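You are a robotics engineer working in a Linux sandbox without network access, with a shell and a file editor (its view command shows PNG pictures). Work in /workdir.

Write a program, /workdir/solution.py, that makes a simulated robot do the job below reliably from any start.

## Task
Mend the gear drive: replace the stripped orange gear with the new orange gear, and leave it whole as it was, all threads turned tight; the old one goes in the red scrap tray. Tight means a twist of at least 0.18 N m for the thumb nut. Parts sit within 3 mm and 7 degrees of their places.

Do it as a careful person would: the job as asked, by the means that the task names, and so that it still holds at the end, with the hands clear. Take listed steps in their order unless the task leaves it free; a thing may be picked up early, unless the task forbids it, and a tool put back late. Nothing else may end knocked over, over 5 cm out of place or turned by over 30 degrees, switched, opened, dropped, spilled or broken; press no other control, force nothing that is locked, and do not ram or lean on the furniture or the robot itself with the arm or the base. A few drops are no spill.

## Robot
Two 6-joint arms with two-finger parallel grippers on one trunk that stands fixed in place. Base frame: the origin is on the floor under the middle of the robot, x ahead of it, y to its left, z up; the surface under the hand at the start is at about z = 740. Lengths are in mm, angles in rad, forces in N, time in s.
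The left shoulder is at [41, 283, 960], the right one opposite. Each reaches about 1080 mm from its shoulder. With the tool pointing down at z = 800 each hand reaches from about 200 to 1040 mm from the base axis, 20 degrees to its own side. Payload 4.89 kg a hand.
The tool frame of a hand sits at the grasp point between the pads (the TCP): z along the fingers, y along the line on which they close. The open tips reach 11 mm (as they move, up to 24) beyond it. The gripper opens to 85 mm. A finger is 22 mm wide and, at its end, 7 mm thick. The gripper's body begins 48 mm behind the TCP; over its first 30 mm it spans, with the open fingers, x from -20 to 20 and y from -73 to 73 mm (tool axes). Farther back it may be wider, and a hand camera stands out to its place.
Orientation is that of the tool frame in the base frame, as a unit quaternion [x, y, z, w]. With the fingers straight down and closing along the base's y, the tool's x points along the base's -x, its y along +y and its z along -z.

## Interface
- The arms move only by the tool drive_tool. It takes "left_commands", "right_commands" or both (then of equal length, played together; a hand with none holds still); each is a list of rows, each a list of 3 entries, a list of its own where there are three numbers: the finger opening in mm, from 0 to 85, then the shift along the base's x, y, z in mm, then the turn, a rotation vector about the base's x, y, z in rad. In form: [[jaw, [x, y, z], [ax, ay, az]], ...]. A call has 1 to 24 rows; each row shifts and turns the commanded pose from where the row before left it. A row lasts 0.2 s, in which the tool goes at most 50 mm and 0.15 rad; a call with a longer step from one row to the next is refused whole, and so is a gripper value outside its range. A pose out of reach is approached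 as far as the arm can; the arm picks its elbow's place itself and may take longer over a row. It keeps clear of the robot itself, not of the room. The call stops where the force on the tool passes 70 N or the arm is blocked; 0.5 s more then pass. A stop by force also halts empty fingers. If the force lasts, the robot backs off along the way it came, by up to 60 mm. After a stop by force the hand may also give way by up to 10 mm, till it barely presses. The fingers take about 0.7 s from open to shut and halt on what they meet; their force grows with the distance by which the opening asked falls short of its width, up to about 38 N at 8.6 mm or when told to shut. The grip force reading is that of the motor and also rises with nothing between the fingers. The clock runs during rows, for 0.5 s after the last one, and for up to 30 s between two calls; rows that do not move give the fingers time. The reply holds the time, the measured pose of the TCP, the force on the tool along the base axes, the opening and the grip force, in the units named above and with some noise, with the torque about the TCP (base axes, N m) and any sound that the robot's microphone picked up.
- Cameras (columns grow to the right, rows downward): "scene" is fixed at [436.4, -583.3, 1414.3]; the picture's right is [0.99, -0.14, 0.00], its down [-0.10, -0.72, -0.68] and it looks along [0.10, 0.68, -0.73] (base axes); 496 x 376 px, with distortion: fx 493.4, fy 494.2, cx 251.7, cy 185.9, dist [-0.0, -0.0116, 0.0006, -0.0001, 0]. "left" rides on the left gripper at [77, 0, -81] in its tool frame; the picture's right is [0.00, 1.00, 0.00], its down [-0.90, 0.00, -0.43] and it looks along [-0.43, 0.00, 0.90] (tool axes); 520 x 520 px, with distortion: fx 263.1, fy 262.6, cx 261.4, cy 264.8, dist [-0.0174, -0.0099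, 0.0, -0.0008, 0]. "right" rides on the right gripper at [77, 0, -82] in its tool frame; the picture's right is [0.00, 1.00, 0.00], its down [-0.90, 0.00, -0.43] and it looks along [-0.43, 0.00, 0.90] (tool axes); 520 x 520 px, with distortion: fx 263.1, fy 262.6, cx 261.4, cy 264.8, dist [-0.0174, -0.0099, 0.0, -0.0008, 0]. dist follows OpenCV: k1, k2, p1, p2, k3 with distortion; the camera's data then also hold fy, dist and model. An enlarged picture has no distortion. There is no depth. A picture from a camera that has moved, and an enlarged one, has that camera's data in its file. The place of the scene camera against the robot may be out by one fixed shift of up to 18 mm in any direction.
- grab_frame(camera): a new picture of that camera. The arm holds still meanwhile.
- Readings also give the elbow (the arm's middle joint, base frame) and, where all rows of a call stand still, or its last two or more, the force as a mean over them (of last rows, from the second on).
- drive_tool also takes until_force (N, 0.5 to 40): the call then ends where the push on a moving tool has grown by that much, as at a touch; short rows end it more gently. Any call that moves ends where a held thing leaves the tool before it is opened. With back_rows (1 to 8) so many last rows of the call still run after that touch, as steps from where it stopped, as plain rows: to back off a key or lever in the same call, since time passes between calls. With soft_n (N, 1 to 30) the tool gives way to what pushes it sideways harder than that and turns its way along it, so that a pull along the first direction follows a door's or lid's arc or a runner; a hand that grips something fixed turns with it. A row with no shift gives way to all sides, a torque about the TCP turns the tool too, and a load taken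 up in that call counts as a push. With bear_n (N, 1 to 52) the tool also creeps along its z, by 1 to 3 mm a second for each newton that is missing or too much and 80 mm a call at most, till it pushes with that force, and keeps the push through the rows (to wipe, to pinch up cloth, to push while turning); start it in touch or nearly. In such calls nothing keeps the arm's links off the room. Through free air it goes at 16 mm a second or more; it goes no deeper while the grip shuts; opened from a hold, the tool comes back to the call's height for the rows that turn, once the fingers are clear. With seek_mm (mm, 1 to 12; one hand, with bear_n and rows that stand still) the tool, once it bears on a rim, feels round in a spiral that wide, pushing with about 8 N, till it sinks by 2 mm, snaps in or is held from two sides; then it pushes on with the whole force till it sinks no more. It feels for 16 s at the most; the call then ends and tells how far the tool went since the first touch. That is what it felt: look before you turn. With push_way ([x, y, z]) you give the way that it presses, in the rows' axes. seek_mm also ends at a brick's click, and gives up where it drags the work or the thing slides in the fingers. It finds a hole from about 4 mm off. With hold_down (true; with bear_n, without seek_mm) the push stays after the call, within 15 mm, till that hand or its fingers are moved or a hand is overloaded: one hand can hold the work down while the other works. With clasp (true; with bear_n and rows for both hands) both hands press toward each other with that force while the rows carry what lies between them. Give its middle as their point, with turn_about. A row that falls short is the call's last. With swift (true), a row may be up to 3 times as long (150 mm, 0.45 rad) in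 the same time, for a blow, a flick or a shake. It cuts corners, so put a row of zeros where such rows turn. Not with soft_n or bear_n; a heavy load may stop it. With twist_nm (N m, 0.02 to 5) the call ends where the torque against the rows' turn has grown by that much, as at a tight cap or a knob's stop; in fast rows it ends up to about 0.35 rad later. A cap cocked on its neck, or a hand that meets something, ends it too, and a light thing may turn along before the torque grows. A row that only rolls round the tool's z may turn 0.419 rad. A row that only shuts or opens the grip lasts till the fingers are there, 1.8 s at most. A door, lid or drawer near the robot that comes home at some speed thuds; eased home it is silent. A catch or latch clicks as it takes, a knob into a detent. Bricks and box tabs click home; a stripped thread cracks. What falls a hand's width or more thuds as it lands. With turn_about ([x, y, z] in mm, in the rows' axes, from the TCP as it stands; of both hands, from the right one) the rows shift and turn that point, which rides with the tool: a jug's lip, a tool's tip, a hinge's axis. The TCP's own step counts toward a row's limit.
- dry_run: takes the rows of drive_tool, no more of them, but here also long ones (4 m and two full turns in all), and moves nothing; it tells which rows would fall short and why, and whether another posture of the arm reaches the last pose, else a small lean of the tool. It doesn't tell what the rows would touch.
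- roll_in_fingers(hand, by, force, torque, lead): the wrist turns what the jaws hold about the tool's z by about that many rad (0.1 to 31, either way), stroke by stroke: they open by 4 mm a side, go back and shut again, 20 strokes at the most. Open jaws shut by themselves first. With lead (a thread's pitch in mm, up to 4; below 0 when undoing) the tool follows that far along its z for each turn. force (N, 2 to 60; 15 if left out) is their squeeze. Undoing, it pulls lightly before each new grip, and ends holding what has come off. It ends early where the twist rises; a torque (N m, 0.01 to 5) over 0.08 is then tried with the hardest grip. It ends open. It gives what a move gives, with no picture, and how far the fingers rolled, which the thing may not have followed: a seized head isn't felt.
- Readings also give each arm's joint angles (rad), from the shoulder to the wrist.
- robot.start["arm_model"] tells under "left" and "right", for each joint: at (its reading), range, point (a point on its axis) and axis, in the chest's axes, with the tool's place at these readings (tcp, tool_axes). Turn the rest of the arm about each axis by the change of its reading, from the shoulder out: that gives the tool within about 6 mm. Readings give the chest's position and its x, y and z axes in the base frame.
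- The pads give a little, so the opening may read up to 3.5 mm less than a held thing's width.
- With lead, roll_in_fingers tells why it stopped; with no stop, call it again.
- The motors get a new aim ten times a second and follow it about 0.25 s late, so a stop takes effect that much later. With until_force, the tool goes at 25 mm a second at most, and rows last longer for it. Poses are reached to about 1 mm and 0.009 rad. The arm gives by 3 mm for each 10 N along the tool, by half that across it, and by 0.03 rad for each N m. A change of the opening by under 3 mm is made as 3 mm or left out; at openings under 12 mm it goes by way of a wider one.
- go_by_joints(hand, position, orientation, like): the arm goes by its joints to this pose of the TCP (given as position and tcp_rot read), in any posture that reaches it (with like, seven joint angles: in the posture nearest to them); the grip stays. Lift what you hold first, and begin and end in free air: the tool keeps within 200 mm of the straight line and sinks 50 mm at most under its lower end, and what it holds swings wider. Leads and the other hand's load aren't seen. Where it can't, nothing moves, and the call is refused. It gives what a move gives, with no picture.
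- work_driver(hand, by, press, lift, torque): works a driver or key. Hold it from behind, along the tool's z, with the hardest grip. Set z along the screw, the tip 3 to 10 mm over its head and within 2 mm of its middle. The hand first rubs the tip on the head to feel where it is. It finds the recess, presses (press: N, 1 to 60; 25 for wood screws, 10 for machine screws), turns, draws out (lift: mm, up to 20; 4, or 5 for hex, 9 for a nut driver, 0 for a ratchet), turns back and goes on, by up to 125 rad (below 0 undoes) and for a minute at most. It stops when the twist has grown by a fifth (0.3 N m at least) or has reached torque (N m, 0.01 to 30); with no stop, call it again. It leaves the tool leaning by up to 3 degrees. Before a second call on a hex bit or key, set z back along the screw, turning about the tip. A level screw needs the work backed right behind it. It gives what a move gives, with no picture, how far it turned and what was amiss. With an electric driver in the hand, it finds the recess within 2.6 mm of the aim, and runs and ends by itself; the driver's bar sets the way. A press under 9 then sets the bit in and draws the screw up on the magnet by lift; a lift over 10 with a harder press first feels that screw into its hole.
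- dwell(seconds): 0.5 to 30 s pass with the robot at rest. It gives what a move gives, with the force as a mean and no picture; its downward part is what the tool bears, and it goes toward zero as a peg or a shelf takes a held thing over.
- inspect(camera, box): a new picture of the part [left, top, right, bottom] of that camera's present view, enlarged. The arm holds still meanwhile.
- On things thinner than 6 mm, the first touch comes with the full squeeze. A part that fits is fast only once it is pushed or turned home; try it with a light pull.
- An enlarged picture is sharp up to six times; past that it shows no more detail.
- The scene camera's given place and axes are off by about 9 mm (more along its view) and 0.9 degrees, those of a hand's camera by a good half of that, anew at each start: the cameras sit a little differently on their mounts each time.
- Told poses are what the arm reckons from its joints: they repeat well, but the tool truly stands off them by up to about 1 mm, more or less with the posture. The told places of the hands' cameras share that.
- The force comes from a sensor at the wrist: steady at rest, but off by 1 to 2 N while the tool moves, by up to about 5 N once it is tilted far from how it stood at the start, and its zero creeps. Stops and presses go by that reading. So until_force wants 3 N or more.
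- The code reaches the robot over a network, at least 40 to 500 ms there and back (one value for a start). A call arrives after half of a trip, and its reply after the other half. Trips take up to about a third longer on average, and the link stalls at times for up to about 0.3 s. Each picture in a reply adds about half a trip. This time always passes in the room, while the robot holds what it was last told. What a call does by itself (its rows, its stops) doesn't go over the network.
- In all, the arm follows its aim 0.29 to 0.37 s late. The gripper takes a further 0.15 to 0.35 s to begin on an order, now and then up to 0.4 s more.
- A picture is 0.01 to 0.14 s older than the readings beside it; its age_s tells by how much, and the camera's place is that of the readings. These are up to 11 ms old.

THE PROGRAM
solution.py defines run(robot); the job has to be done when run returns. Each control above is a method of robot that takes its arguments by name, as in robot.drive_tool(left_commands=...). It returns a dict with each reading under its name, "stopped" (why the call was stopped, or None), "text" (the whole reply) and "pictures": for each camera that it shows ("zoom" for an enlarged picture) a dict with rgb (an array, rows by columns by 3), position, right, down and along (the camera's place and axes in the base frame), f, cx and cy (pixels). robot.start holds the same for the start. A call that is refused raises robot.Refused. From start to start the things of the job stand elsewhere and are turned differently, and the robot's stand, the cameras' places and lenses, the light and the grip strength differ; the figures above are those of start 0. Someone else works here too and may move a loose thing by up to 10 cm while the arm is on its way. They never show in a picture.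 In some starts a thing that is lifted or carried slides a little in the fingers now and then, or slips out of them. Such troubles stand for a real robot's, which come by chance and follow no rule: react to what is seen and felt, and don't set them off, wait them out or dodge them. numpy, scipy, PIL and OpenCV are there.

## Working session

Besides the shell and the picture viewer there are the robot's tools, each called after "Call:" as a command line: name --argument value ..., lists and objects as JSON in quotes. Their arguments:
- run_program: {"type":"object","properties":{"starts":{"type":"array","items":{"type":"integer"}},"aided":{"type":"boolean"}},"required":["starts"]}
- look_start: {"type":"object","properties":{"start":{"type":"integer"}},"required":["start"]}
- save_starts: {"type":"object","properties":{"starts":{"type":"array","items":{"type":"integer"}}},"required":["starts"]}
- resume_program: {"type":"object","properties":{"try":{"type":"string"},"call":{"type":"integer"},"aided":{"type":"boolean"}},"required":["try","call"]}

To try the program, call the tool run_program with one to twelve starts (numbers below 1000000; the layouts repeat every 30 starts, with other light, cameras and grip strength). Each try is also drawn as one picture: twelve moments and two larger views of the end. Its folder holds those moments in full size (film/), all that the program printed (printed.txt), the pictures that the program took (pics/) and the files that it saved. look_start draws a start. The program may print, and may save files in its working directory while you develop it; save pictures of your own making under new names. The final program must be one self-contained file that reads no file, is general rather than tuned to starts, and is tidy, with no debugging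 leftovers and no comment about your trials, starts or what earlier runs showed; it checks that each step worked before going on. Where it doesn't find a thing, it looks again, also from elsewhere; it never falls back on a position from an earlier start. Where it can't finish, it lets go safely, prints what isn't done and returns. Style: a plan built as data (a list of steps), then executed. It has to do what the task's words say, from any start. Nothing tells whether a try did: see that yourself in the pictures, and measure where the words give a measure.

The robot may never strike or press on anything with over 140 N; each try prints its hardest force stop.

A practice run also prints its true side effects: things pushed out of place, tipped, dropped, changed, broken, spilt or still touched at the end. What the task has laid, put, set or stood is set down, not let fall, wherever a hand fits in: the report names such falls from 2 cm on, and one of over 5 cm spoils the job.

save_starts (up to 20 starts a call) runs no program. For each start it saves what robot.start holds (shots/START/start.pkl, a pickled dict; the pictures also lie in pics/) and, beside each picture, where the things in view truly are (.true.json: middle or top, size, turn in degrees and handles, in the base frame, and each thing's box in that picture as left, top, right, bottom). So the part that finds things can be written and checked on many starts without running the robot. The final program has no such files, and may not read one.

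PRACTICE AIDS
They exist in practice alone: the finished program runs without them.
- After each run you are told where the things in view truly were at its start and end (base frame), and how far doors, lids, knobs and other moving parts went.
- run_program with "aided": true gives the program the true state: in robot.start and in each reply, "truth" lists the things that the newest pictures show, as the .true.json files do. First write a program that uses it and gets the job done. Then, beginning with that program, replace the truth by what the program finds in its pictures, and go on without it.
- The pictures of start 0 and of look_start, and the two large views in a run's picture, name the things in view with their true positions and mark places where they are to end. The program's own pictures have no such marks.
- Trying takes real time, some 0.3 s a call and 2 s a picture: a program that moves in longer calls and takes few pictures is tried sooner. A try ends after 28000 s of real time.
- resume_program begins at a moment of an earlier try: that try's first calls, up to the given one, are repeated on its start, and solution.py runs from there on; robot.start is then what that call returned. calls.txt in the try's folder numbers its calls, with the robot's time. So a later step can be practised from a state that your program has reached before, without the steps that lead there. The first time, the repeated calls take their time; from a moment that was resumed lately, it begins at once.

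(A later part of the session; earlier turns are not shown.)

```bash
cd /workdir/dev; cat p2b_map.py; cat p3_hand.py
```

```text
class ColourMap:
    """What a picture from above shows on a level plane, sorted by colour."""

    def __init__(self, view, z, cell):
        eye = view.camera.t
        height = eye[2] - z
        self.z, self.cell = z, cell
        plane = Pose.level(eye[0] + 0.1 * height, eye[1], z)
        counts = (np.array([0.56, 1.15]) * height / cell).astype(int)
        self.corner = plane.t[:2] - counts * cell
        image, self.inside = view.plan_view(plane, *counts, cell)
        grey = self.inside & (np.ptp(image, axis=2) < 0.25 * image.max(axis=2))
        if grey.any():
            image = image * image[grey].mean() / image[grey].mean(axis=0)
        self.hue, self.saturation, self.value = cv2.cvtColor(image.astype(np.float32), cv2.COLOR_RGB2HSV).transpose(2, 0, 1)

    def cells(self, points):
        return np.round((np.asarray(points)[..., :2] - self.corner) / self.cell).astype(np.int32)

    def places(self, mask):
        return np.argwhere(mask)[:, ::-1] * self.cell + self.corner

    def read(self, layer, points):
        columns, rows = np.moveaxis(self.cells(points), -1, 0)
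        return layer[rows.clip(0, layer.shape[0] - 1), columns.clip(0, layer.shape[1] - 1)]

    def covered_by(self, points, margin=0.0):
        """The cells within `margin` of the points' convex hull."""
        mask = np.zeros(self.inside.shape, np.uint8)
        cv2.fillConvexPoly(mask, cv2.convexHull(self.cells(points)), 1)
        return self.room(mask == 0) <= margin

    def room(self, free):
        """How far each cell lies from the nearest one that is not free."""
        return cv2.distanceTransform(free.astype(np.uint8), cv2.DIST_L2, 5) * self.cell

    def coloured(self, hue, spread):
        near = np.abs((self.hue - hue + 180) % 360 - 180) < spread
        return self.inside & near & (self.saturation > 0.35) & (self.value > 45)

    def patches(self, mask, thinnest):
        """The connected patches of a mask, largest first, without what is thinner than so many mm."""
        brush = np.ones((int(thinnest / self.cell) | 1,) * 2, np.uint8)
        count, labels, stats, _ = cv2.connectedComponentsWithStats(
            cv2.morphologyEx(mask.astype(np.uint8), cv2.MORPH_OPEN, brush))
        return [labels == k for k in sorted(range(1, count), key=lambda k: -stats[k, cv2.CC_STAT_AREA])[:6]]

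    def board(self):
        """The cells of the black board, and those of them that something stands on."""
        grey = self.inside & (self.saturation < 0.3)
        levels = self.value[grey].clip(0, 255).astype(np.uint8)
        if len(levels) < 1000:
            raise Trouble("the board is not in view")
        split = cv2.threshold(levels, 0, 255, cv2.THRESH_OTSU)[0]
        dark = np.median(levels[levels <= split])
        even = cv2.morphologyEx(self.value, cv2.MORPH_GRADIENT, np.ones((3, 3))) < 0.22 * self.value
        patches = self.patches(grey & even & (self.value < (dark + 2 * split) / 3), 14)
        if not patches or patches[0].sum() * self.cell ** 2 < 40000:
            raise Trouble("the board is not in view")
        board = self.covered_by(self.places(patches[0]))
        return board, board & (((self.saturation > 0.3) & (self.value > 45)) | (self.value > split))

    def tray(self, area):
        """The pose of the red tray's rim, within or next to an area, or None. Its x runs along the longer side."""
        for patch in self.patches(self.coloured(0, 14) & self.covered_by(area, 70), 3):
            middle, sides, angle = cv2.minAreaRect(self.places(patch).astype(np.float32))
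            if 92 < min(sides) < 125 and 103 < max(sides) < 135 and patch.sum() * self.cell ** 2 > 0.55 * np.prod(sides):
                return Pose.level(*middle, self.z, angle * DEG + (sides[1] > sides[0]) * np.pi / 2)
        return None


class Ground:
    """The heights of the table, the board and the things that are known to stand there, on the cells of a map."""

    def __init__(self, grid, board, floor):
        self.grid, self.widened = grid, {}
        x = grid.corner[0] + grid.cell * np.arange(board.shape[1])
        # Beyond the board's far edge the hand has to keep off the leaflet, which leans away from it.
        beyond = np.clip(2.7 * (x - grid.places(board)[:, 0].max() - 15), 0, 270)
        self.heights = np.where(board, floor, TABLE_TOP + beyond).astype(np.float32)

    def add(self, cells, top):
        self.heights[cells] = np.maximum(self.heights[cells], top)

    def add_block(self, points):
        self.add(self.grid.covered_by(points), points[:, 2].max())

    def __call__(self, points, margin=0):
        if margin not in self.widened:
            brush = cv2.getStructuringElement(cv2.MORPH_ELLIPSE, (2 * round(margin / self.grid.cell) + 1,) * 2)
            self.widened[margin] = cv2.dilate(self.heights, brush)
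        return self.grid.read(self.widened[margin], points)


# ---------------------------------------------------------------- the hand

OPEN = 85.0
STILL = [0.0, 0.0, 0.0]
STROKE = 288 * DEG      # eight flats of a nut, well within the wrist's range
MOST_LEAN, MOST_CAMERA_DIP = 58 * DEG, 28 * DEG     # of the hand near the board: any way, and toward its camera


def tip_reach(opening):
    """How far the finger tips reach beyond the TCP."""
    return np.sqrt(57.5 ** 2 - (opening / 2 - 5.5) ** 2) - 33.0


FINGER_POINTS = 240


def hand_points(width, margin):
    """Points all over the hand, first those that its fingers sweep as they close by `margin` on a thing."""
    tip, outer = -tip_reach(width), width / 2 + margin
    fingers = [lattice(np.linspace(-11, 11, 6), np.linspace(width / 2 + 1, outer + thickness, 5), [tip + height])
               for height, thickness in ((0, 7), (10, 8), (20, 10), (35, 20))]
    body = lattice(np.linspace(-20, 20, 7), np.linspace(-outer - 32, outer + 32, 21), [46])
    camera = lattice(np.linspace(-102, -52, 7), np.linspace(-25, 25, 7), [64])
    wrist = [circle(45, z=z, count=12)[:, 0] for z in (90, 150, 220, 300)]
    return np.vstack([*fingers, *(finger * [1, -1, 1] for finger in fingers), body, camera, *wrist])


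class Hand:
    """The right hand and its camera. Its pose is level when the fingers point down and close along y."""

    def __init__(self, robot):
        self.robot = robot
        self.jaw = OPEN
        self.read(robot.start)
        self.mount_error = Pose()
        self.wide = View(robot.start["pictures"]["right"], self.mount_error)
        self.mount = self.pose.inverse() * self.wide.told

    def read(self, reply):
        joints = reply["right_joint angles"]
        self.pose = Pose(reply["right_position"], Rotation.from_quat(reply["right_tcp_rot"]).as_matrix() * [-1, 1, -1])
        self.heading = joints[0]    # the yaw at which the wrist stands in the middle of its range
        self.yaw = nearest(self.pose.yaw, 2 * np.pi, joints[0] - joints[-1])
        self.gap = reply["right_finger_gap"]

    def play(self, rows, **options):
        """Run the rows. Gives why they were stopped, or None."""
        for first in range(0, len(rows), 24):
            reply = self.robot.drive_tool(right_commands=rows[first:first + 24], **options)
            self.read(reply)
            if reply["stopped"]:
                return reply["stopped"]
        return None

    def drive(self, rows):
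        stopped = self.play(rows)
        if stopped:
            raise Trouble(f"the arm was stopped ({stopped})")

    def rows_along(self, *poses, pace=40.0):
        """Rows that lead from here through the poses, never turning the wrist past its end."""
        rows, start, start_yaw = [], self.pose, self.yaw
        for end in poses:
            end_yaw = nearest(end.yaw, 2 * np.pi, self.heading)
            shift, swing, tip = end.t - start.t, end_yaw - start_yaw, end.lean - start.lean
            count = int(max(np.linalg.norm(shift) / pace, (abs(swing) + np.linalg.norm(tip)) / 0.135)) + 1
            axes = [turned(start.lean + tip * s) @ turned((start_yaw + swing * s) * UP) for s in np.linspace(0, 1, count + 1)]
            rows += [[self.jaw, (shift / count).tolist(), Rotation.from_matrix(b @ a.T).as_rotvec().tolist()]
                     for a, b in zip(axes, axes[1:])]
            start, start_yaw = end, end_yaw
        return rows

    def rest(self, count):
        return [[self.jaw, STILL, STILL]] * count

    def move(self, *poses, pace=40.0, rest=0):
        self.drive(self.rows_along(*poses, pace=pace) + self.rest(rest))

    def settle(self, pose, span=0.0):
        """Come to a pose more exactly than one move does; `span` is the half length of what is held.

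        The arm does not follow very small steps, so each correction goes with a short hop.
        """
        for _ in range(6):
            ends = [[-span, 0, 0], [span, 0, 0]]
            error = np.linalg.norm((self.pose.at(ends) - pose.at(ends))[:, :2], axis=1).max()
            if error < 0.4 + span / 400 and abs(self.pose.t[2] - pose.t[2]) < 1.0:
                return
            self.move(pose.raised(4), pose, rest=2)
        if error > 2.5:
            raise Trouble("the arm does not reach its place")

    def feel(self, way, pace, force=5.0, direction=UP):
        """Go straight up or down until something is touched. Tells whether it was."""
        count = int(abs(way) / pace) + 1
        return bool(self.play([[self.jaw, (direction * way / count).tolist(), STILL]] * count, until_force=force))

    def roll_rows(self, angle, rise=0.0, pace=0.41):
        count = int(abs(angle) / pace) + 1
        return [[self.jaw, [0, 0, rise / count], [0, 0, angle / count]]] * count

    def grip_row(self, opening):
        self.jaw = float(opening)
        return self.rest(1)

    def grip(self, opening):
        self.drive(self.grip_row(opening))

    def steady_twist(self):
        """The torque about the vertical, as a mean of some readings at rest."""
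        return np.mean([self.robot.dwell(seconds=0.5)["right_moment"][2] for _ in range(2)])

    def reaches(self, pose, above):
        """Whether the arm can go to a height above the pose and come down to it, with its wrist well off the board."""
        outward, _, upward = pose.axes[:, 2] @ turned(self.heading * UP)
        if 242 * upward + 100 * outward / np.hypot(outward, upward) < 105:
            return False
        swing = (nearest(pose.yaw, 2 * np.pi, self.heading) - self.yaw) * UP
        tip = Rotation.from_matrix(pose.axes @ (turned(swing) @ self.pose.axes).T).as_rotvec()
        rows = [[self.jaw, STILL, swing.tolist()],
                [self.jaw, (pose.at_height(above).t - self.pose.t).tolist(), tip.tolist()],
                [self.jaw, [0, 0, pose.t[2] - above], STILL]]
        return "fall short" not in self.robot.dry_run(right_commands=rows)["text"]

    def picture(self, box):
        reply = self.robot.inspect(camera="right", box=[int(side) for side in box])
        return View(reply["pictures"]["zoom"], self.mount_error)

    def whole_view(self):
        return self.picture([0, 0, *self.wide.rgb.shape[1::-1]])

    def zoom(self, point, half):
        """An enlarged picture of what lies within `half` mm of a point."""
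        size = min(self.wide.rgb.shape[:2])
        seen = (self.pose * self.mount * self.mount_error).inverse().at(point)
        depth = max(seen[2], 30.0)
        half = np.clip(self.wide.focal * half * np.linalg.norm(seen) / depth ** 2, size / 12, size / 2)
        middle = np.clip(self.wide.centre + self.wide.focal * seen[:2] / depth, half, size - half)
        return self.picture([*(middle - half), *(middle + half)])

    def pose_in(self, view):
        """Where the hand stood when it took a picture."""
        return view.told * self.mount.inverse()
```

```bash
cd /workdir/dev; cat p4_parts.py; cat p9_dev.py x_drop.py
```

```text
# ---------------------------------------------------------------- the drive and its parts

# The drive's frame has its origin on the board under the drive's middle; y runs from the blue gear to the green.
BLUE_PEG, ORANGE_PEG, GREEN_PEG = -46.45, 4.3, 47.1
STUDS = (-92.0, 92.0)
GEAR_TOP, POST_TOP, STRIP_TOP, PEG_TOP, STUD_TOP = 39.0, 42.0, 47.0, 48.0, 59.0
TIGHT_NUT_TOP, LOOSE_NUT_TOP = 62.0, 67.8
PITCH = 1.0
TRAY_FLOOR, TRAY_RIM, TRAY_HALF = 4.0, 24.0, np.array([55.0, 50.0])

PEG_TIPS = np.vstack([circle(1.5, y, PEG_TOP, 16) for y in (BLUE_PEG, ORANGE_PEG, GREEN_PEG)])
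POSTS = np.vstack([rectangle(13, 11, y, POST_TOP) for y in STUDS])


def stud_outline(y, eye):
    return np.vstack([circle(2.05, y, STUD_TOP, 16), post_sides(3.0, y, np.arange(STRIP_TOP + 2, STUD_TOP - 2), eye)])


def drive_blocks():
    """What stays on the board while the drive is apart, as the tops of blocks in the drive's frame."""
    boxes = [(52, 65, 0, 6), (25, 118, 0, 6), (42, 108, 0, 9), *((13, 11, y, POST_TOP) for y in STUDS)]
    discs = [(29.5, BLUE_PEG, GEAR_TOP), (21.5, GREEN_PEG, GEAR_TOP), (9, ORANGE_PEG, 30),
             *((3, y, PEG_TOP) for y in (BLUE_PEG, ORANGE_PEG, GREEN_PEG)), *((3, y, STUD_TOP) for y in STUDS)]
    motor = lattice([-21, 46], [36, 58], [28])
    return [rectangle(*box)[:, 0] for box in boxes] + [circle(*disc)[:, 0] for disc in discs] + [motor]


class Kind:
    """What a sort of part looks like and how it is gripped. Its frame sits in the middle of its top face."""

    def __init__(self, rim, holes, thickness, colour, period, width, closing, least_score, least_support, cell,
                 collar=(0.0, 0.0), corners=None):
        self.rim, self.thickness, self.colour = rim, thickness, colour
        self.period = period                # the turn after which it looks the same
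        self.width = width                  # between the fingers
        self.closing = closing              # a direction in which they close well, as an angle from its x axis
        self.least_score, self.least_support = least_score, least_support
        self.cell = cell                    # of the plan view in which it is matched
        radius, height = collar             # of a ring under it, which gives it a right way up
        self.rim_height = thickness - height
        self.ups = [UP] if height else [UP, -UP]
        self.radius = np.linalg.norm(rim[:, 0], axis=1).max()
        self.outline = np.vstack([rim, holes])
        self.underside = np.vstack([holes, circle(radius, count=36)]) if height else holes
        self.edges = np.vstack([face_edges(rim, 0, 1, True), face_edges(holes, 0, 1, False),
                                face_edges(rim, -self.rim_height, -1, True), face_edges(self.underside, -thickness, -1, False)])
        self.points = self.edges[:, 0]
        if corners is not None:
            self.edges = np.vstack([self.edges, corner_edges(corners, self.rim_height)])
        self.span = np.abs(holes[:, 0, 1]).max() - holes[:, 0, 0].max()     # from its middle to its outer holes
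        self.core = rim[::len(rim) // 16, 0] * ([0.6, 0.9, 0] if self.span > 1 else 0.45) - self.rim_height / 2 * UP

    def yaws(self, cell, spread=np.inf):
        """The turns to try in a match, up to `spread` to either side."""
        spread = min(spread, self.period / 2)
        return np.linspace(-spread, spread, int(spread * self.radius / cell) + 2)

    def holds(self):
        """Places and directions for closing the fingers on it, and whether that is by its faces."""
        angles = np.arange(self.closing % self.period, np.pi - 1e-6, self.period)
        for y in np.linspace(-self.span, self.span, 9 if self.span > 1 else 1):
            for across in [np.array([np.cos(angle), np.sin(angle), 0]) for angle in angles] + [UP]:
                yield np.array([0, y, -self.rim_height / 2]), across, across is UP

    def flipped(self, pose):
        return pose * Pose(-self.rim_height * UP, turned([0, np.pi, 0]))

    def face_up(self, pose):
        """Of a pose and an equal one with the other face on top, the more upright."""
        return self.flipped(pose) if pose.axes[2, 2] < 0 and len(self.ups) == 2 else pose


NEW_GEAR = Kind(gear_outline(12), circle(3.5), 9.0, is_orange, period=30 * DEG, width=53.5, closing=15 * DEG,
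                least_score=0.45, least_support=0.65, cell=0.4)
OLD_GEAR = Kind(gear_outline(12), circle(3.5), 9.0, is_orange, period=30 * DEG, width=55.0, closing=0.0,
                least_score=0.28, least_support=0.55, cell=0.4)
DECAGON = circle(14, count=10)[:, 0]
NUT = Kind(polygon(DECAGON[:, :2]), circle(3.33, count=36), 15.0, is_dark, period=36 * DEG, width=26.5,
           closing=94.5 * DEG, least_score=0.42, least_support=0.6, cell=0.35, collar=(7.0, 4.0), corners=DECAGON)
STRIP = Kind(rectangle(10, 106, spacing=3), np.vstack([circle(3.75, y) for y in (*STUDS, BLUE_PEG, ORANGE_PEG, GREEN_PEG)]),
             5.0, is_wooden, period=360 * DEG, width=20.0, closing=0.0, least_score=0.55, least_support=0.6, cell=0.6)


@dataclass
class Part:
    name: str
    kind: Kind
    along: float            # its place along the drive
    home_top: float         # its top when it is fitted, above the board
    rest_top: float         # its top when it is merely put on its peg or stud
    pose: Pose = None       # where it was last seen lying, or where it was lost


def looks_right(views, kind, pose):
    """Whether what lies level there is that kind of part, the right way up.

    It must have the colour. Only the stripped gear has brown stubs beside its teeth, and a nut shows no collar.
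    """
    alike, steps = [False], [0.0]
    for view in views:
        colours, inside = view.sample(pose.at(kind.core[None]), view.smooth)
        alike += kind.colour(colours)[inside].tolist()
        colours, inside = view.sample(pose.at(circle(17.2, count=216)[None, :, 0]), view.smooth)
        if inside.all():
            shade = np.log(colours[0].sum(axis=1) + 1)
            sharp = 1.5 * (np.roll(shade, 1) - np.roll(shade, -1)) - 0.5 * (np.roll(shade, 3) - np.roll(shade, -3))
            steps.append(np.sort(np.abs(sharp))[-9])
    trace("looks", np.mean(alike), max(steps))
    if kind in (NEW_GEAR, OLD_GEAR) and (max(steps) > 0.18) != (kind is OLD_GEAR):
        return False
    if kind is NUT:
        rim = fit(views, kind.rim, pose, [2, 2, 3, 0.03, 0.03, 0.1])[0]
        collar = fit(views, kind.underside, rim.raised(kind.thickness - kind.rim_height), [0.3, 0.3, 0.3, FIXED, FIXED, FIXED])[1]
        trace("collar", collar)
        if collar > 0.45:
            return False
    return np.mean(alike) > 0.4


def locate(views, kind, guess, reach, rises=(0.0,), spread=np.inf):
    """The pose of a part that lies much as in a guess, or None. `rises` are the heights to try, counted from it."""
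    yaws = kind.yaws(kind.cell, spread)
    if kind is STRIP:
        yaws = np.r_[yaws, yaws + np.pi]
    score, pose = max((match(views, kind.outline, guess * Pose((0, 0, rise)), reach, yaws, kind.cell) for rise in rises),
                      key=lambda found: found[0])
    pose, support, _ = fit(views, kind.outline, pose, [3, 3, 3, 0.06, 0.06, 0.1], (2.0, 1.2, 0.8, 0.5, 0.4))
    trace("locate", kind, score, support, pose)
    return pose if score > kind.least_score and support > kind.least_support else None


def tumbles(kind, near, ground, chance, count=240000):
    """Random places and orientations in which a part that fell near a pose may have come to rest on the ground."""
    roll = np.where(chance.random(count) < 0.2, np.pi / 2, chance.normal(0, 28 * DEG, count)) + np.pi * (np.arange(count) % 2)
    yaw, pitch, spin = chance.uniform(-np.pi, np.pi, count), np.zeros(count), chance.uniform(-np.pi, np.pi, count)
    if kind is STRIP:
        yaw, pitch, spin = near.yaw + 0.2 * chance.standard_t(2, count), chance.normal(0, 7 * DEG, count), pitch
    axes = Rotation.from_euler("ZXY", np.stack([yaw, pitch, roll], axis=1)).as_matrix() @ turned(spin[:, None] * UP)
    places = np.c_[near.t[:2] + chance.normal(0, 42, (count, 2)).clip(-110, 110), np.zeros(count)]
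    corners = kind.points[::len(kind.points) // 40].T
    for batch in np.array_split(np.arange(count), count // 5000):
        points = (axes[batch] @ corners).transpose(0, 2, 1) + places[batch, None]
        resting = (ground(points) - points[..., 2]).max(axis=1)
        lowest = (ground(points).min(axis=1) - points[..., 2].min(axis=1))
        places[batch, 2] = resting + (lowest - resting) * chance.uniform(-1.5, 1, len(batch)).clip(0, 1)
    return places, axes


def way_out(points, ground, margin):
    """The shortest level shift that brings points from under all that is higher, and a margin away from it."""
    for shift in (distance * way for distance in range(0, 100, 3) for way in circle(1, count=16)[:, 1]):
        if (ground(points + shift, margin) < points[:, 2]).all():
            return shift
    return np.zeros(3)


def righting(kind, held):
    """The lean of the hand that turns a held part as nearly upright as it can, and the tilt that is left."""
    def toward(up):
        axis, angle = unit(np.cross(up, UP) + 1e-9), np.arccos(np.clip(up[2], -1, 1))
        lean = min(angle, MOST_LEAN, MOST_CAMERA_DIP / max(-axis[1], 1e-3))
        return axis * lean, angle - lean
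    return min((toward(held.axes @ up) for up in kind.ups), key=lambda way: way[1])


def grasps(kind, pose, ground):
    """Poses of the hand for gripping a part, best first, each with the width there and the opening to come with.

    `ground(points, margin)` gives the height of the other things under points or within a margin of them.
    """
    body = pose.at(kind.points)
    wanted = min(kind.thickness + 1.8, 12.5)
    overlaps = np.arange(wanted, 1.9, -0.4)
    choices = []
    for place, across, by_faces in kind.holds():
        across = pose.axes @ across
        for follow in (0.0, 0.5, 1.0) if abs(across[2]) > 0.1 else (0.0,):
            line = unit(across * [1, 1, follow] + 1e-9)
            askew = np.arccos(min(line @ across, 1.0))
            if askew > 50 * DEG or abs(line[2]) > 0.7:
                continue
            for y, lean in ((sign * line, lean * DEG) for sign in (1, -1) for lean in (0, 8, 15, 22, 40, -15, -28)):
                z = unit(UP - y[2] * y)
                frame = Pose(pose.at(place), np.array([np.cross(y, z), y, z]).T @ turned([0, lean, 0]))
                between = frame.inverse().at(body)
                between = between[np.abs(between[:, 0]) < 11]
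                left, right = between[:, 1].min(), between[:, 1].max()
                top = min(np.percentile(between[np.abs(between[:, 1] - side) < 0.8, 2], 75) for side in (left, right))
                flush = frame * Pose((0, (left + right) / 2, top + tip_reach(right - left)))
                cost = (frame.tilt / 8 + askew / 15 + righting(kind, frame.inverse() * pose)[1] / 3) / DEG
                cost += abs(place[1]) / 12 + 3 * by_faces + abs(frame.yaw - 0.1) ** 2 / 4
                for margin in (7.0, 3.0) if abs(frame.yaw) < 2.2 else ():
                    points = flush.at(hand_points(right - left, margin)) - overlaps[:, None, None] * frame.axes[:, 2]
                    clear = (points[..., 2] - ground(points, 0)).min(axis=1) > 0.7
                    if clear.any():
                        deepest = clear.argmax()
                        crowded = sum((points[deepest, :, 2] < ground(points[deepest], room)).any() for room in (2, 4, 8))
                        choices.append((cost + 0.5 * deepest * 0.4 + 0.8 * crowded + (margin < 7),
                                        flush * Pose((0, 0, -overlaps[deepest])), right - left, right - left + 2 * margin))
    return [choice[1:] for choice in sorted(choices, key=lambda choice: choice[0])]


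# ---- development only
import json, traceback
LOG = open("trace.txt", "w")
STATE = {}
def fmt(x):
    if isinstance(x, Pose): return "(%.1f %.1f %.1f y%.1f l%.1f,%.1f)" % (*x.t, x.yaw / DEG, *(x.lean[:2] / DEG))
    if isinstance(x, Kind): return {id(NUT): "nut", id(STRIP): "strip", id(NEW_GEAR): "new", id(OLD_GEAR): "old"}[id(x)]
    if isinstance(x, Job): return "drive %s tray %s" % (fmt(x.drive), fmt(x.tray))
    if isinstance(x, (float, np.floating)): return "%.2f" % x
    if isinstance(x, (tuple, np.ndarray)): return "[" + " ".join(map(fmt, x)) + "]"
    return str(x)
def trace(*a):
    LOG.write("%d %.0f " % (STATE.get("n", 0), STATE.get("t", 0)) + " ".join(map(fmt, a)) + "\n"); LOG.flush()
class Spy:
    def __init__(self, robot): self.r = robot; self.start = robot.start; self.Refused = robot.Refused
    def __getattr__(self, name):
        def call(**kw):
            STATE["n"] = STATE.get("n", 0) + 1
            o = getattr(self.r, name)(**kw); STATE["t"] = o.get("clock", STATE.get("t", 0)); STATE["grip"] = o.get("right_grip_force", STATE.get("grip")); STATE["last"] = o
            if o.get("stopped"): trace("  stop:", o["stopped"][11:75].replace("(right hand)", ""), o.get("right_force"), o.get("right_moment"), o.get("right_position"))
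            if name == "drive_tool":
                for l in o["text"].split("\n"):
                    if l and not l.startswith(("left", "right", "chest", "clock", "stopped")): trace("  text:", l)
            return o
        return call
_run, _print = run, print
def print(*a): trace("!!", *a); _print(int(STATE.get("t", 0)), *a)
def run(robot):
    try: _run(Spy(robot))
    except Exception: print(traceback.format_exc()[-1200:])


# ---- development only: injected drops
DROP = {"p": 0.45, "plan": None, "seen": {}}
_pick_up, _travel = Job.pick_up, Job.travel
def pick_up(self, part):
    _pick_up(self, part)
    if "rng" not in DROP:
        DROP["rng"] = np.random.default_rng(int(self.robot.start["pictures"]["right"]["rgb"].astype(np.int64).sum()))
        DROP["done"] = set()
    key = (part.name, STATE.get("step"))
    if key not in DROP["done"]:
        DROP["done"].add(key)
        if DROP["rng"].random() < DROP["p"]:
            DROP["plan"] = DROP["rng"].choice([0.02, 0.2, 0.4, 0.6, 0.8, 0.98])
def travel(self, pose, rest=0):
    if self.carried is not None and DROP["plan"] is not None:
        self.rise()
        rows = self.hand.rows_along(pose.at_height(max(pose.t[2], self.carry_height)))
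        k = min(int(DROP["plan"] * len(rows)), len(rows) - 1)
        rows = (rows + self.hand.rest(8))[:k + 2] + self.hand.rest(4)
        for j in range(k, k + 4):
            rows[j] = [min(85.0, self.hand.gap + 10), *rows[j][1:]]
        trace("INJECT", self.carried.name, DROP["plan"], self.hand.pose, pose)
        DROP["plan"] = None
        self.hand.drive(rows + self.hand.rest(2))
        self.check_hold()
    _travel(self, pose, rest)
Job.pick_up, Job.travel = pick_up, travel
_trace = trace
def trace(*a):
    if a[0] == "step": STATE["step"] = a[1]
    _trace(*a)
_picture = Hand.picture
def picture(self, box):
    view = _picture(self, box)
    for t in STATE["last"].get("truth", {}).get("things", []) if isinstance(STATE["last"].get("truth"), dict) else STATE["last"].get("truth", []):
        if any(w in t["name"] for w in ("orange", "nut", "strip", "base")) and "centre" in t:
            old = DROP["seen"].setdefault(t["name"], [])
            now = np.array([*t["centre"], t.get("tilt", 0) / 2])
            if self.gap > 80 and not any(np.abs(now - o).max() < 3 for o in old[-2 if "nut" in t["name"] else -1:]):
                old.append(now)
                trace("   TRUE", t["name"], t["centre"], "yaw", t["yaw"], "tilt", t.get("tilt"))
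    return view
Hand.picture = picture
```

```bash
cd /workdir/dev; sed -n 1,400p p5_job.py
```

```text
# ---------------------------------------------------------------- the job

BOARD_TOP = 748.0       # roughly, until it has been felt
CARRY = 102.0           # a height of the TCP above the board at which all that is carried clears the drive
OVERVIEW = 352.0
LEVEL = 4 * DEG         # the most tilt of something that counts as level
BRISK, GENTLE = 3.6, 1.2    # mm a row: where no touch is expected, and where one is
LOOKOUTS = [(500, -110), (420, -110), (600, -110), (500, -300), (500, 80)]
TOUR = [(20, -110), (80, 0), (20, 110), (-70, 0)]
LEFT_HAND_REST = np.array([350.0, 520.0, 1100.0])
CALIBRATION_VIEWS = [(0, 0, 250, 0), (15, -90, 112, 0), (15, 90, 112, 0), (0, 0, 102, 1.7), (0, 0, 102, 0), (0, 0, 102, -1.7)]
SEATING_OFFSETS = [(0, 0, 0), (0, 0, 0), (0.9, 0, 0.05), (-0.9, 0, -0.05), (0, 0.9, 0.1), (0, -0.9, -0.1)]
SNUG = 0.1              # N m, at which a nut counts as run down
# For each grip on a nut: the twist to reach in N m, and the most steps. A weak grip may not give the full margin over 0.18.
TIGHTENING = [(0.25, 12), (0.25, 8), (0.25, 6), (0.23, 6), (0.21, 6)]


class Job:
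    def __init__(self, robot):
        self.robot = robot
        self.hand = Hand(robot)
        self.chance = np.random.default_rng(0)
        self.floor = BOARD_TOP
        self.parts = {part.name: part for part in (
            Part("first nut", NUT, STUDS[0], TIGHT_NUT_TOP, LOOSE_NUT_TOP),
            Part("second nut", NUT, STUDS[1], TIGHT_NUT_TOP, LOOSE_NUT_TOP),
            Part("strip", STRIP, 0.0, STRIP_TOP, STRIP_TOP),
            Part("old gear", OLD_GEAR, ORANGE_PEG, GEAR_TOP, GEAR_TOP),
            Part("new gear", NEW_GEAR, ORANGE_PEG, GEAR_TOP, GEAR_TOP))}
        self.map = self.board = self.taken = None
        self.drive = self.tray = None
        self.mesh_yaw = 0.0
        self.carried = self.held = None     # the part in the hand, and its pose in the hand's frame
        self.held_gap = 0.0

    # ---- getting about

    def lowest_point(self):
        """The height of the lowest point of the finger tips and what they hold."""
        hand = self.hand
        points = lattice([-11, 11], [-hand.gap / 2 - 7, hand.gap / 2 + 7], [-tip_reach(hand.gap)])
        if self.carried is not None:
            points = np.vstack([points, self.held.at(self.carried.kind.points)])
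        return hand.pose.at(points)[:, 2].min()

    @property
    def carry_height(self):
        return self.floor + max(CARRY, STUD_TOP + 12 + self.hand.pose.t[2] - self.lowest_point())

    def rise(self):
        """Go up to the carrying height; empty fingers are first drawn back the way they point."""
        start = self.hand.pose
        if start.t[2] < self.carry_height - 3:
            way = [start * Pose((0, 0, 20))] if self.carried is None and start.tilt > LEVEL else [start]
            self.hand.move(*way, way[0].at_height(max(self.carry_height, way[0].t[2])), pace=20)

    def travel(self, pose, rest=0):
        """Go to a pose, or to the carrying height above it if it is lower."""
        self.rise()
        self.hand.move(pose.at_height(max(pose.t[2], self.carry_height)), rest=rest)
        self.check_hold()

    def lower(self, way, direction=UP):
        """Come down so far through what should be free air."""
        if self.hand.feel(-way, BRISK, force=6, direction=direction):
            self.check_hold()
            raise Trouble("something is in the way")

    # ---- looking at the board and the drive

    def survey(self):
        """Map the board from above, looking from one place after another, and find the drive if it is not known."""
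        known = [] if self.drive is None else [self.drive.t[:2] - (20, 0)]
        for place in known + LOOKOUTS:
            try:
                self.survey_from(place)
                if np.linalg.norm(self.drive.t[:2] - (20, 0) - place) > 40:
                    self.survey_from(self.drive.t[:2] - (20, 0))
                return
            except Trouble as trouble:
                self.check_hold()
                failure = trouble
        raise failure

    def survey_from(self, place):
        self.clear_view()
        self.travel(Pose.level(*place, self.floor + OVERVIEW), rest=1)
        view = self.hand.whole_view()
        colours = ColourMap(view, self.floor, 2.0)
        board, taken = colours.board()
        if self.drive is None:
            self.drive = self.spot_drive(ColourMap(view, self.floor + GEAR_TOP, 1.5), colours.places(board))
        self.map, self.board, self.taken = colours, board, taken
        self.tray = ColourMap(view, self.floor + TRAY_RIM, 1.5).tray(colours.places(board)) or self.tray
        trace("survey", self)

    def clear_view(self):
        """Have empty fingers open wide on the next move, so that they hide little."""
        self.rise()
        if self.carried is None:
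            self.hand.jaw = OPEN

    def spot_drive(self, colours, area):
        """The drive's rough pose, by its blue and green gears."""
        blue, green = (colours.places(colours.coloured(hue, 25) & colours.covered_by(area)) for hue in (212, 90))
        if min(len(blue), len(green)) >= 10:
            blue, green = (np.median(spot, axis=0) for spot in (blue, green))
            if abs(np.linalg.norm(green - blue) - (GREEN_PEG - BLUE_PEG)) < 20:
                return self.drive_between(blue, green)
        raise Trouble("the drive is not in view")

    def drive_between(self, blue, green):
        yaw = np.arctan2(blue[0] - green[0], green[1] - blue[1])
        return Pose.level(*blue[:2], self.floor, yaw) * Pose((0, -BLUE_PEG, 0))

    def on_drive(self, part):
        """Whether a part was last seen on its peg or studs."""
        return part.pose is not None and part.pose.t[2] > self.floor + 30 and \
            np.linalg.norm(part.pose.t[:2] - self.drive.at([0, part.along, 0])[:2]) < 6

    def look_at_drive(self):
        """Measure the drive's pose and the turn at which the orange gear meshes. Gives the pictures."""
        for attempt, ahead in enumerate((20, 0, 20)):
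            if attempt == 2:
                self.drive = None
                self.survey()
            self.clear_view()
            self.travel(Pose.level(*(self.drive.t[:2] + (ahead, 0)), self.floor + 112), rest=3)
            views = [self.hand.zoom(self.drive.at([0, y, POST_TOP]), 44) for y in (-72, 0, 72)]
            if self.measure_drive(views):
                return views
        raise Trouble("the drive cannot be made out")

    def measure_drive(self, views):
        flat = [2, 2, FIXED, FIXED, FIXED, 0.1]
        gears = []
        for teeth, y in ((13, BLUE_PEG), (9, GREEN_PEG)):
            shape = gear_outline(teeth)
            score, pose = match(views, shape, self.drive * Pose((0, y, GEAR_TOP)), 16, np.arange(0, 360 / teeth, 2) * DEG, 0.4)
            trace("drive gear", teeth, score)
            if score < 0.25:
                return False
            gears.append(fit(views, shape, pose, flat)[0])
        blue, green = gears
        if abs(np.linalg.norm(green.t - blue.t) - (GREEN_PEG - BLUE_PEG)) > 2:
            return False
        fitted = [part for part in self.parts.values() if self.on_drive(part) and part is not self.carried]
        shown = [y for y in STUDS if not any(part.kind is NUT and part.along == y for part in fitted)]
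        posts = [] if self.parts["strip"] in fitted else [POSTS]
        drive = fit(views, PEG_TIPS, self.drive_between(blue.t, green.t), [0.6, 0.6, FIXED, FIXED, FIXED, 0.01], (0.9, 0.6, 0.4))[0]
        drive, support, _ = fit(views, lambda eye: np.vstack([PEG_TIPS, *posts, *(stud_outline(y, eye) for y in shown)]),
                                drive, [0.6, 0.6, 0.3, FIXED, FIXED, 0.01], (0.6, 0.4, 0.3))
        trace("drive", drive, support)
        if support < 0.4:
            return False
        self.drive = drive
        # The orange gear meshes with yaw 0 when both neighbours turn a gap toward it, and follows either's turn.
        turns = [-(gear.yaw - drive.yaw - facing - np.pi / teeth) * teeth
                 for gear, teeth, facing in ((blue, 13, np.pi / 2), (green, 9, -np.pi / 2))]
        self.mesh_yaw = np.angle(np.exp(1j * np.array(turns)).sum()) / 12
        return True

    def look_at_tray(self):
        """Measure the tray from close above."""
        for height in (CARRY, 150, 200):
            if self.tray is None:
                self.survey()
            if self.tray is not None:
                self.clear_view()
                self.travel(Pose.level(self.tray.t[0] + 55, self.tray.t[1], self.floor + height), rest=1)
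                self.tray = ColourMap(self.hand.whole_view(), self.floor + TRAY_RIM, 1.0).tray(self.map.places(self.board))
                trace("tray", self.tray)
            if self.tray is not None:
                return
        raise Trouble("the scrap tray is nowhere to be seen")

    def in_tray(self, part):
        if self.tray is None:
            return False
        corners = self.tray.inverse().at(part.pose.at(part.kind.points))
        return (np.abs(corners[:, :2]) < TRAY_HALF).all() and corners[:, 2].mean() < -6

    def ground(self, leave_out):
        """The heights of all that is known to stand about, but for one part."""
        ground = Ground(self.map, self.board, self.floor)
        if self.tray is not None:
            inner, outer = (self.map.covered_by(self.tray.at(rectangle(*TRAY_HALF + extra)[:, 0])) for extra in (-7, 2))
            ground.add(outer, self.floor + TRAY_FLOOR)
            ground.add(outer & ~inner, self.floor + TRAY_RIM)
        for block in drive_blocks():
            ground.add_block(self.drive.at(block))
        for part in self.others(leave_out):
            ground.add_block(part.pose.at(part.kind.points))
        return ground

    def others(self, part):
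        return [other for other in self.parts.values() if other is not part and other.pose is not None]

    # ---- finding parts

    def views_of(self, kind, pose, reach):
        if kind is STRIP:
            return [self.hand.zoom(pose.at([0, y, 0]), 56 + reach) for y in (-53, 53)]
        return [self.hand.zoom(pose.t, kind.radius + reach)]

    def look_closely(self, part, guess, reach=20.0, rises=(0.0,)):
        """Look from just above a guess for a part that lies level. Tells whether it is there, and notes its pose."""
        kind = part.kind
        self.clear_view()
        self.travel(Pose.level(*guess.t[:2], self.carry_height), rest=3)
        views = self.views_of(kind, guess, reach)
        pose = locate(views, kind, Pose.level(*guess.t, guess.yaw), reach, rises, 8 * DEG if kind is STRIP else np.inf)
        if pose is None or pose.tilt > LEVEL or not looks_right(views, kind, pose):
            return False
        if abs(pose.t[2] - guess.t[2]) < 1.5:
            pose = fit(views, kind.outline, Pose.level(*pose.t[:2], guess.t[2], pose.yaw), [2, 2, FIXED, FIXED, FIXED, 0.1])[0]
        part.pose = pose
        return True

    def search_board(self, part, rises, aside=(0, 0)):
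        """Search the whole board for a part that lies level. Gives the likeliest places if it was at none of them."""
        kind = part.kind
        self.survey()
        area = self.map.places(self.board)
        low, high = area.min(axis=0) - 30, area.max(axis=0) + 30
        plane = Pose.level(*(low + high) / 2, self.floor + kind.thickness)
        self.travel(self.hand.pose.nudged([*aside, 0, 0, 0, 0]), rest=1)
        views = [self.hand.zoom([*(low + (high - low) * (u, v)), plane.t[2]], 105)
                 for u in (1 / 4, 3 / 4) for v in (1 / 8, 3 / 8, 5 / 8, 7 / 8)]
        cell, tried = 2 * kind.cell, []
        for _ in range(2):
            avoid = [other.pose.t for other in self.others(part)] + [guess.t for guess in tried]
            score, guess = match(views, kind.outline, plane, (high - low) / 2, kind.yaws(cell, np.pi / 2), cell, avoid)
            trace("search", part.name, score, guess)
            if self.look_closely(part, guess, 24.0, rises):
                return []
            tried.append(guess)
        return tried

    def look_round(self, kind, place, reach, scale):
        """Pictures of a place from several sides."""
        area = self.map.places(self.board)[:, 0]
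        views = []
        for x, y in scale * np.array(TOUR):
            x = np.clip(place[0] + x, area.min() + 70, area.max() - 10)
            self.travel(Pose.level(x, place[1] + y, self.floor + 60 + 130 * scale), rest=3)
            views.append(self.hand.zoom(place, kind.radius + reach))
        return views

    def search_tumbled(self, part, near):
        """Search round a place for a part that may lie on other things, at any tilt. Tells whether it was found."""
        kind = part.kind
        self.clear_view()
        avoid = [other.pose.t for other in self.others(part) if other.kind.thickness == kind.thickness]
        views = self.look_round(kind, [*near.t[:2], self.floor + 20], 100, 1.0)
        score, pose = hunt(views, kind, *tumbles(kind, near, self.ground(part), self.chance), avoid, self.chance)
        trace("hunt", part.name, near, score, pose)
        views = self.look_round(kind, pose.t, 14, 0.5)
        score, pose = max((hunt(views, kind, np.tile(guess.t, (100, 1)), np.tile(guess.axes, (100, 1, 1)), avoid, self.chance)
                           for guess in (pose, kind.flipped(pose))), key=lambda found: found[0])
        pose, support, _ = fit(views, lambda eye: outline_seen(kind.edges, eye), kind.face_up(pose), [2, 2, 2, 0.1, 0.1, 0.1])
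        trace("tumbled", part.name, score, support, pose)
        if score > 0.4 and support > 0.3:
            part.pose = pose
        return part.pose is pose

    def find(self, part, rises=(0.0, 4.0, -4.0)):
        """Find a part: where it was last seen, level anywhere on the board, or else wherever it has fallen."""
        last = part.pose
        if last is not None:
            reach = 12.0 if self.on_drive(part) else 20.0
            if self.look_closely(part, last, reach, rises) if last.tilt < LEVEL else self.search_tumbled(part, last):
                return
        for aside in ((0, 0), (-60, -120), (0, 120)):
            guesses = self.search_board(part, rises, aside)
            if not guesses:
                return
            if last is not None and any(self.search_tumbled(part, near) for near in (last, guesses[0])):
                return
        if last is not None:
            for x, y in ((x, y) for y in (-90, 90, -250, 250) for x in (-100, 40)):
                if self.search_tumbled(part, self.drive * Pose((x, y, 0))):
                    return
        raise Trouble(f"the {part.name} is nowhere to be seen")

    def look_in_hand(self):
        """Measure how the carried part sits between the fingers. Tells whether it is seen to be held squarely."""
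        self.check_hold()
        kind = self.carried.kind
        guess = self.hand.pose * self.held
        for reach, rises in ((5.0, (0.0, -2.5)), (14.0, (0.0, -3.0, 3.0, -6.0, 6.0, -9.0))) if self.holds_squarely() else ():
            views = self.views_of(kind, guess, reach + 2)
            pose = locate(views, kind, guess, reach, rises, 2 * DEG if kind is STRIP else np.inf)
            if pose is not None:
                self.held = self.hand.pose_in(views[0]).inverse() * pose
                trace("held", self.carried.name, self.held, self.hand.gap)
                return self.holds_squarely()
        self.hand.drive(self.hand.rest(1))
        self.check_hold()
        return False

    # ---- picking up and putting down

    def holds_squarely(self):
        return self.held.tilt < 25 * DEG and np.linalg.norm(self.held.t[:2]) < 12 and self.held_gap > 0.65 * self.carried.kind.width

    def check_hold(self):
        if self.carried is not None and self.hand.gap < 0.6 * self.held_gap:
            part, self.carried = self.carried, None
            lost = self.hand.pose * self.held
            part.pose = Pose.level(*lost.t[:2], self.floor + part.kind.thickness, lost.yaw)
            raise Trouble(f"the {part.name} has slipped out of the fingers")

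    def pick_up(self, part):
        """Grip a part where it has just been seen, and lift it."""
        hand = self.hand
        ground = self.ground(part)
        choices = grasps(part.kind, part.pose, ground)
        choice = next((choice for choice in choices[:60] if hand.reaches(choice[0], self.carry_height)), None)
        if choice is None:
            self.drag_clear(part, ground)
            raise Trouble(f"the fingers could not get round the {part.name}")
        grasp, width, hand.jaw = choice
        before = grasp * Pose((0, 0, 17))
        self.travel(before)
        self.lower(hand.pose.t[2] - before.t[2])
        hand.settle(before, part.kind.span if self.on_drive(part) else 0.0)
        self.lower((hand.pose.t - grasp.t) @ grasp.axes[:, 2], grasp.axes[:, 2])
        hand.grip(0)
        trace("grasp", part.name, grasp, hand.pose, width, hand.gap)
        if not 3 < hand.gap < width + 4:
            hand.grip(choice[2])
            raise Trouble(f"the fingers missed the {part.name}")
        self.carried, self.held, self.held_gap = part, hand.pose.inverse() * part.pose, hand.gap
        shift = way_out(part.pose.at(part.kind.rim[:, 0]) + 12 * UP, ground, 0)
        if shift.any():
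            trace("way out", shift)
            hand.feel(np.linalg.norm(shift) + 4, 2, force=6, direction=unit(shift + UP))
        if hand.feel(24, 4, force=7):
            hand.drive(hand.rest(2))
            self.check_hold()
            hand.feel(grasp.t[2] - hand.pose.t[2], GENTLE)
            self.release()
            raise Trouble(f"the {part.name} is stuck")
        self.rise()

    def drag_clear(self, part, ground):
        """Draw a part away from what it lies against, with the shut finger tips on top of it."""
        hand, kind = self.hand, part.kind
        shift = way_out(part.pose.at(kind.rim[:, 0]) * [1, 1, 0] + (self.floor + TRAY_FLOOR + 1) * UP, ground, 14)
        spots = part.pose.at(np.vstack([kind.core * [0, 1, 1], kind.core, kind.core * [1.6, 1.6, 1]])) + kind.rim_height / 2 * UP
        hand.jaw = 0.0
        for spot in sorted(spots, key=lambda spot: np.linalg.norm(spot - part.pose.t)) if shift.any() else ():
            pose = Pose.level(*spot, self.drive.yaw + np.pi / 2).raised(tip_reach(0))
            points = pose.at(hand_points(0, 0))
            if (points[:, 2] > ground(points, 2)).all() and hand.reaches(pose.raised(-10), self.carry_height):
                self.travel(pose)
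                self.lower(hand.pose.t[2] - pose.t[2] - 15)
                if hand.feel(-20, GENTLE, force=4):
                    shift = unit(shift) * min(np.linalg.norm(shift) + 5, 45)
                    hand.play([[0.0, (shift / 20).tolist(), STILL]] * 20, bear_n=4)
                    part.pose = part.pose.nudged([*shift, 0, 0, 0])
                trace("dragged", part.name, pose, shift, hand.pose)
                return

    def take(self, part):
        """Have a part squarely in the hand. One that lies awkwardly is first laid upright on the board."""
        for _ in range(5):
            if self.carried is None:
                self.find(part)
                self.pick_up(part)
            if self.holds_squarely():
                return
            self.put_on_board()
        raise Trouble(f"the {part.name} cannot be gripped squarely")

    def hand_for(self, target, yaw):
        """The hand's pose that brings the carried part to a target, or to an equal one: that nearest to a yaw."""
        turn = nearest(0.0, self.carried.kind.period, yaw - (target * self.held.inverse()).yaw)
        return target * Pose.level(0, 0, 0, turn) * self.held.inverse()

    def release(self):
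        part = self.carried
        part.pose = self.hand.pose * self.held
        self.carried = None
        self.hand.grip(min(OPEN, self.hand.gap + 12))

    def set_down(self, hand, surface):
        """Lower the carried part onto a surface, with the hand in a given pose but for its height, and let go."""
        part = self.carried
        self.travel(hand)
        doubt = 2.5 if self.look_in_hand() else 20.0
        touch = self.hand.pose.t[2] - self.lowest_point() + surface
        self.lower(self.hand.pose.t[2] - touch - doubt - 2)
        touched = self.hand.feel(-2 * doubt - 8, GENTLE, force=4)
        self.hand.drive(self.hand.rest(1))
        self.check_hold()
        trace("set down", part.name, touched, self.hand.pose.t[2] - touch)
```

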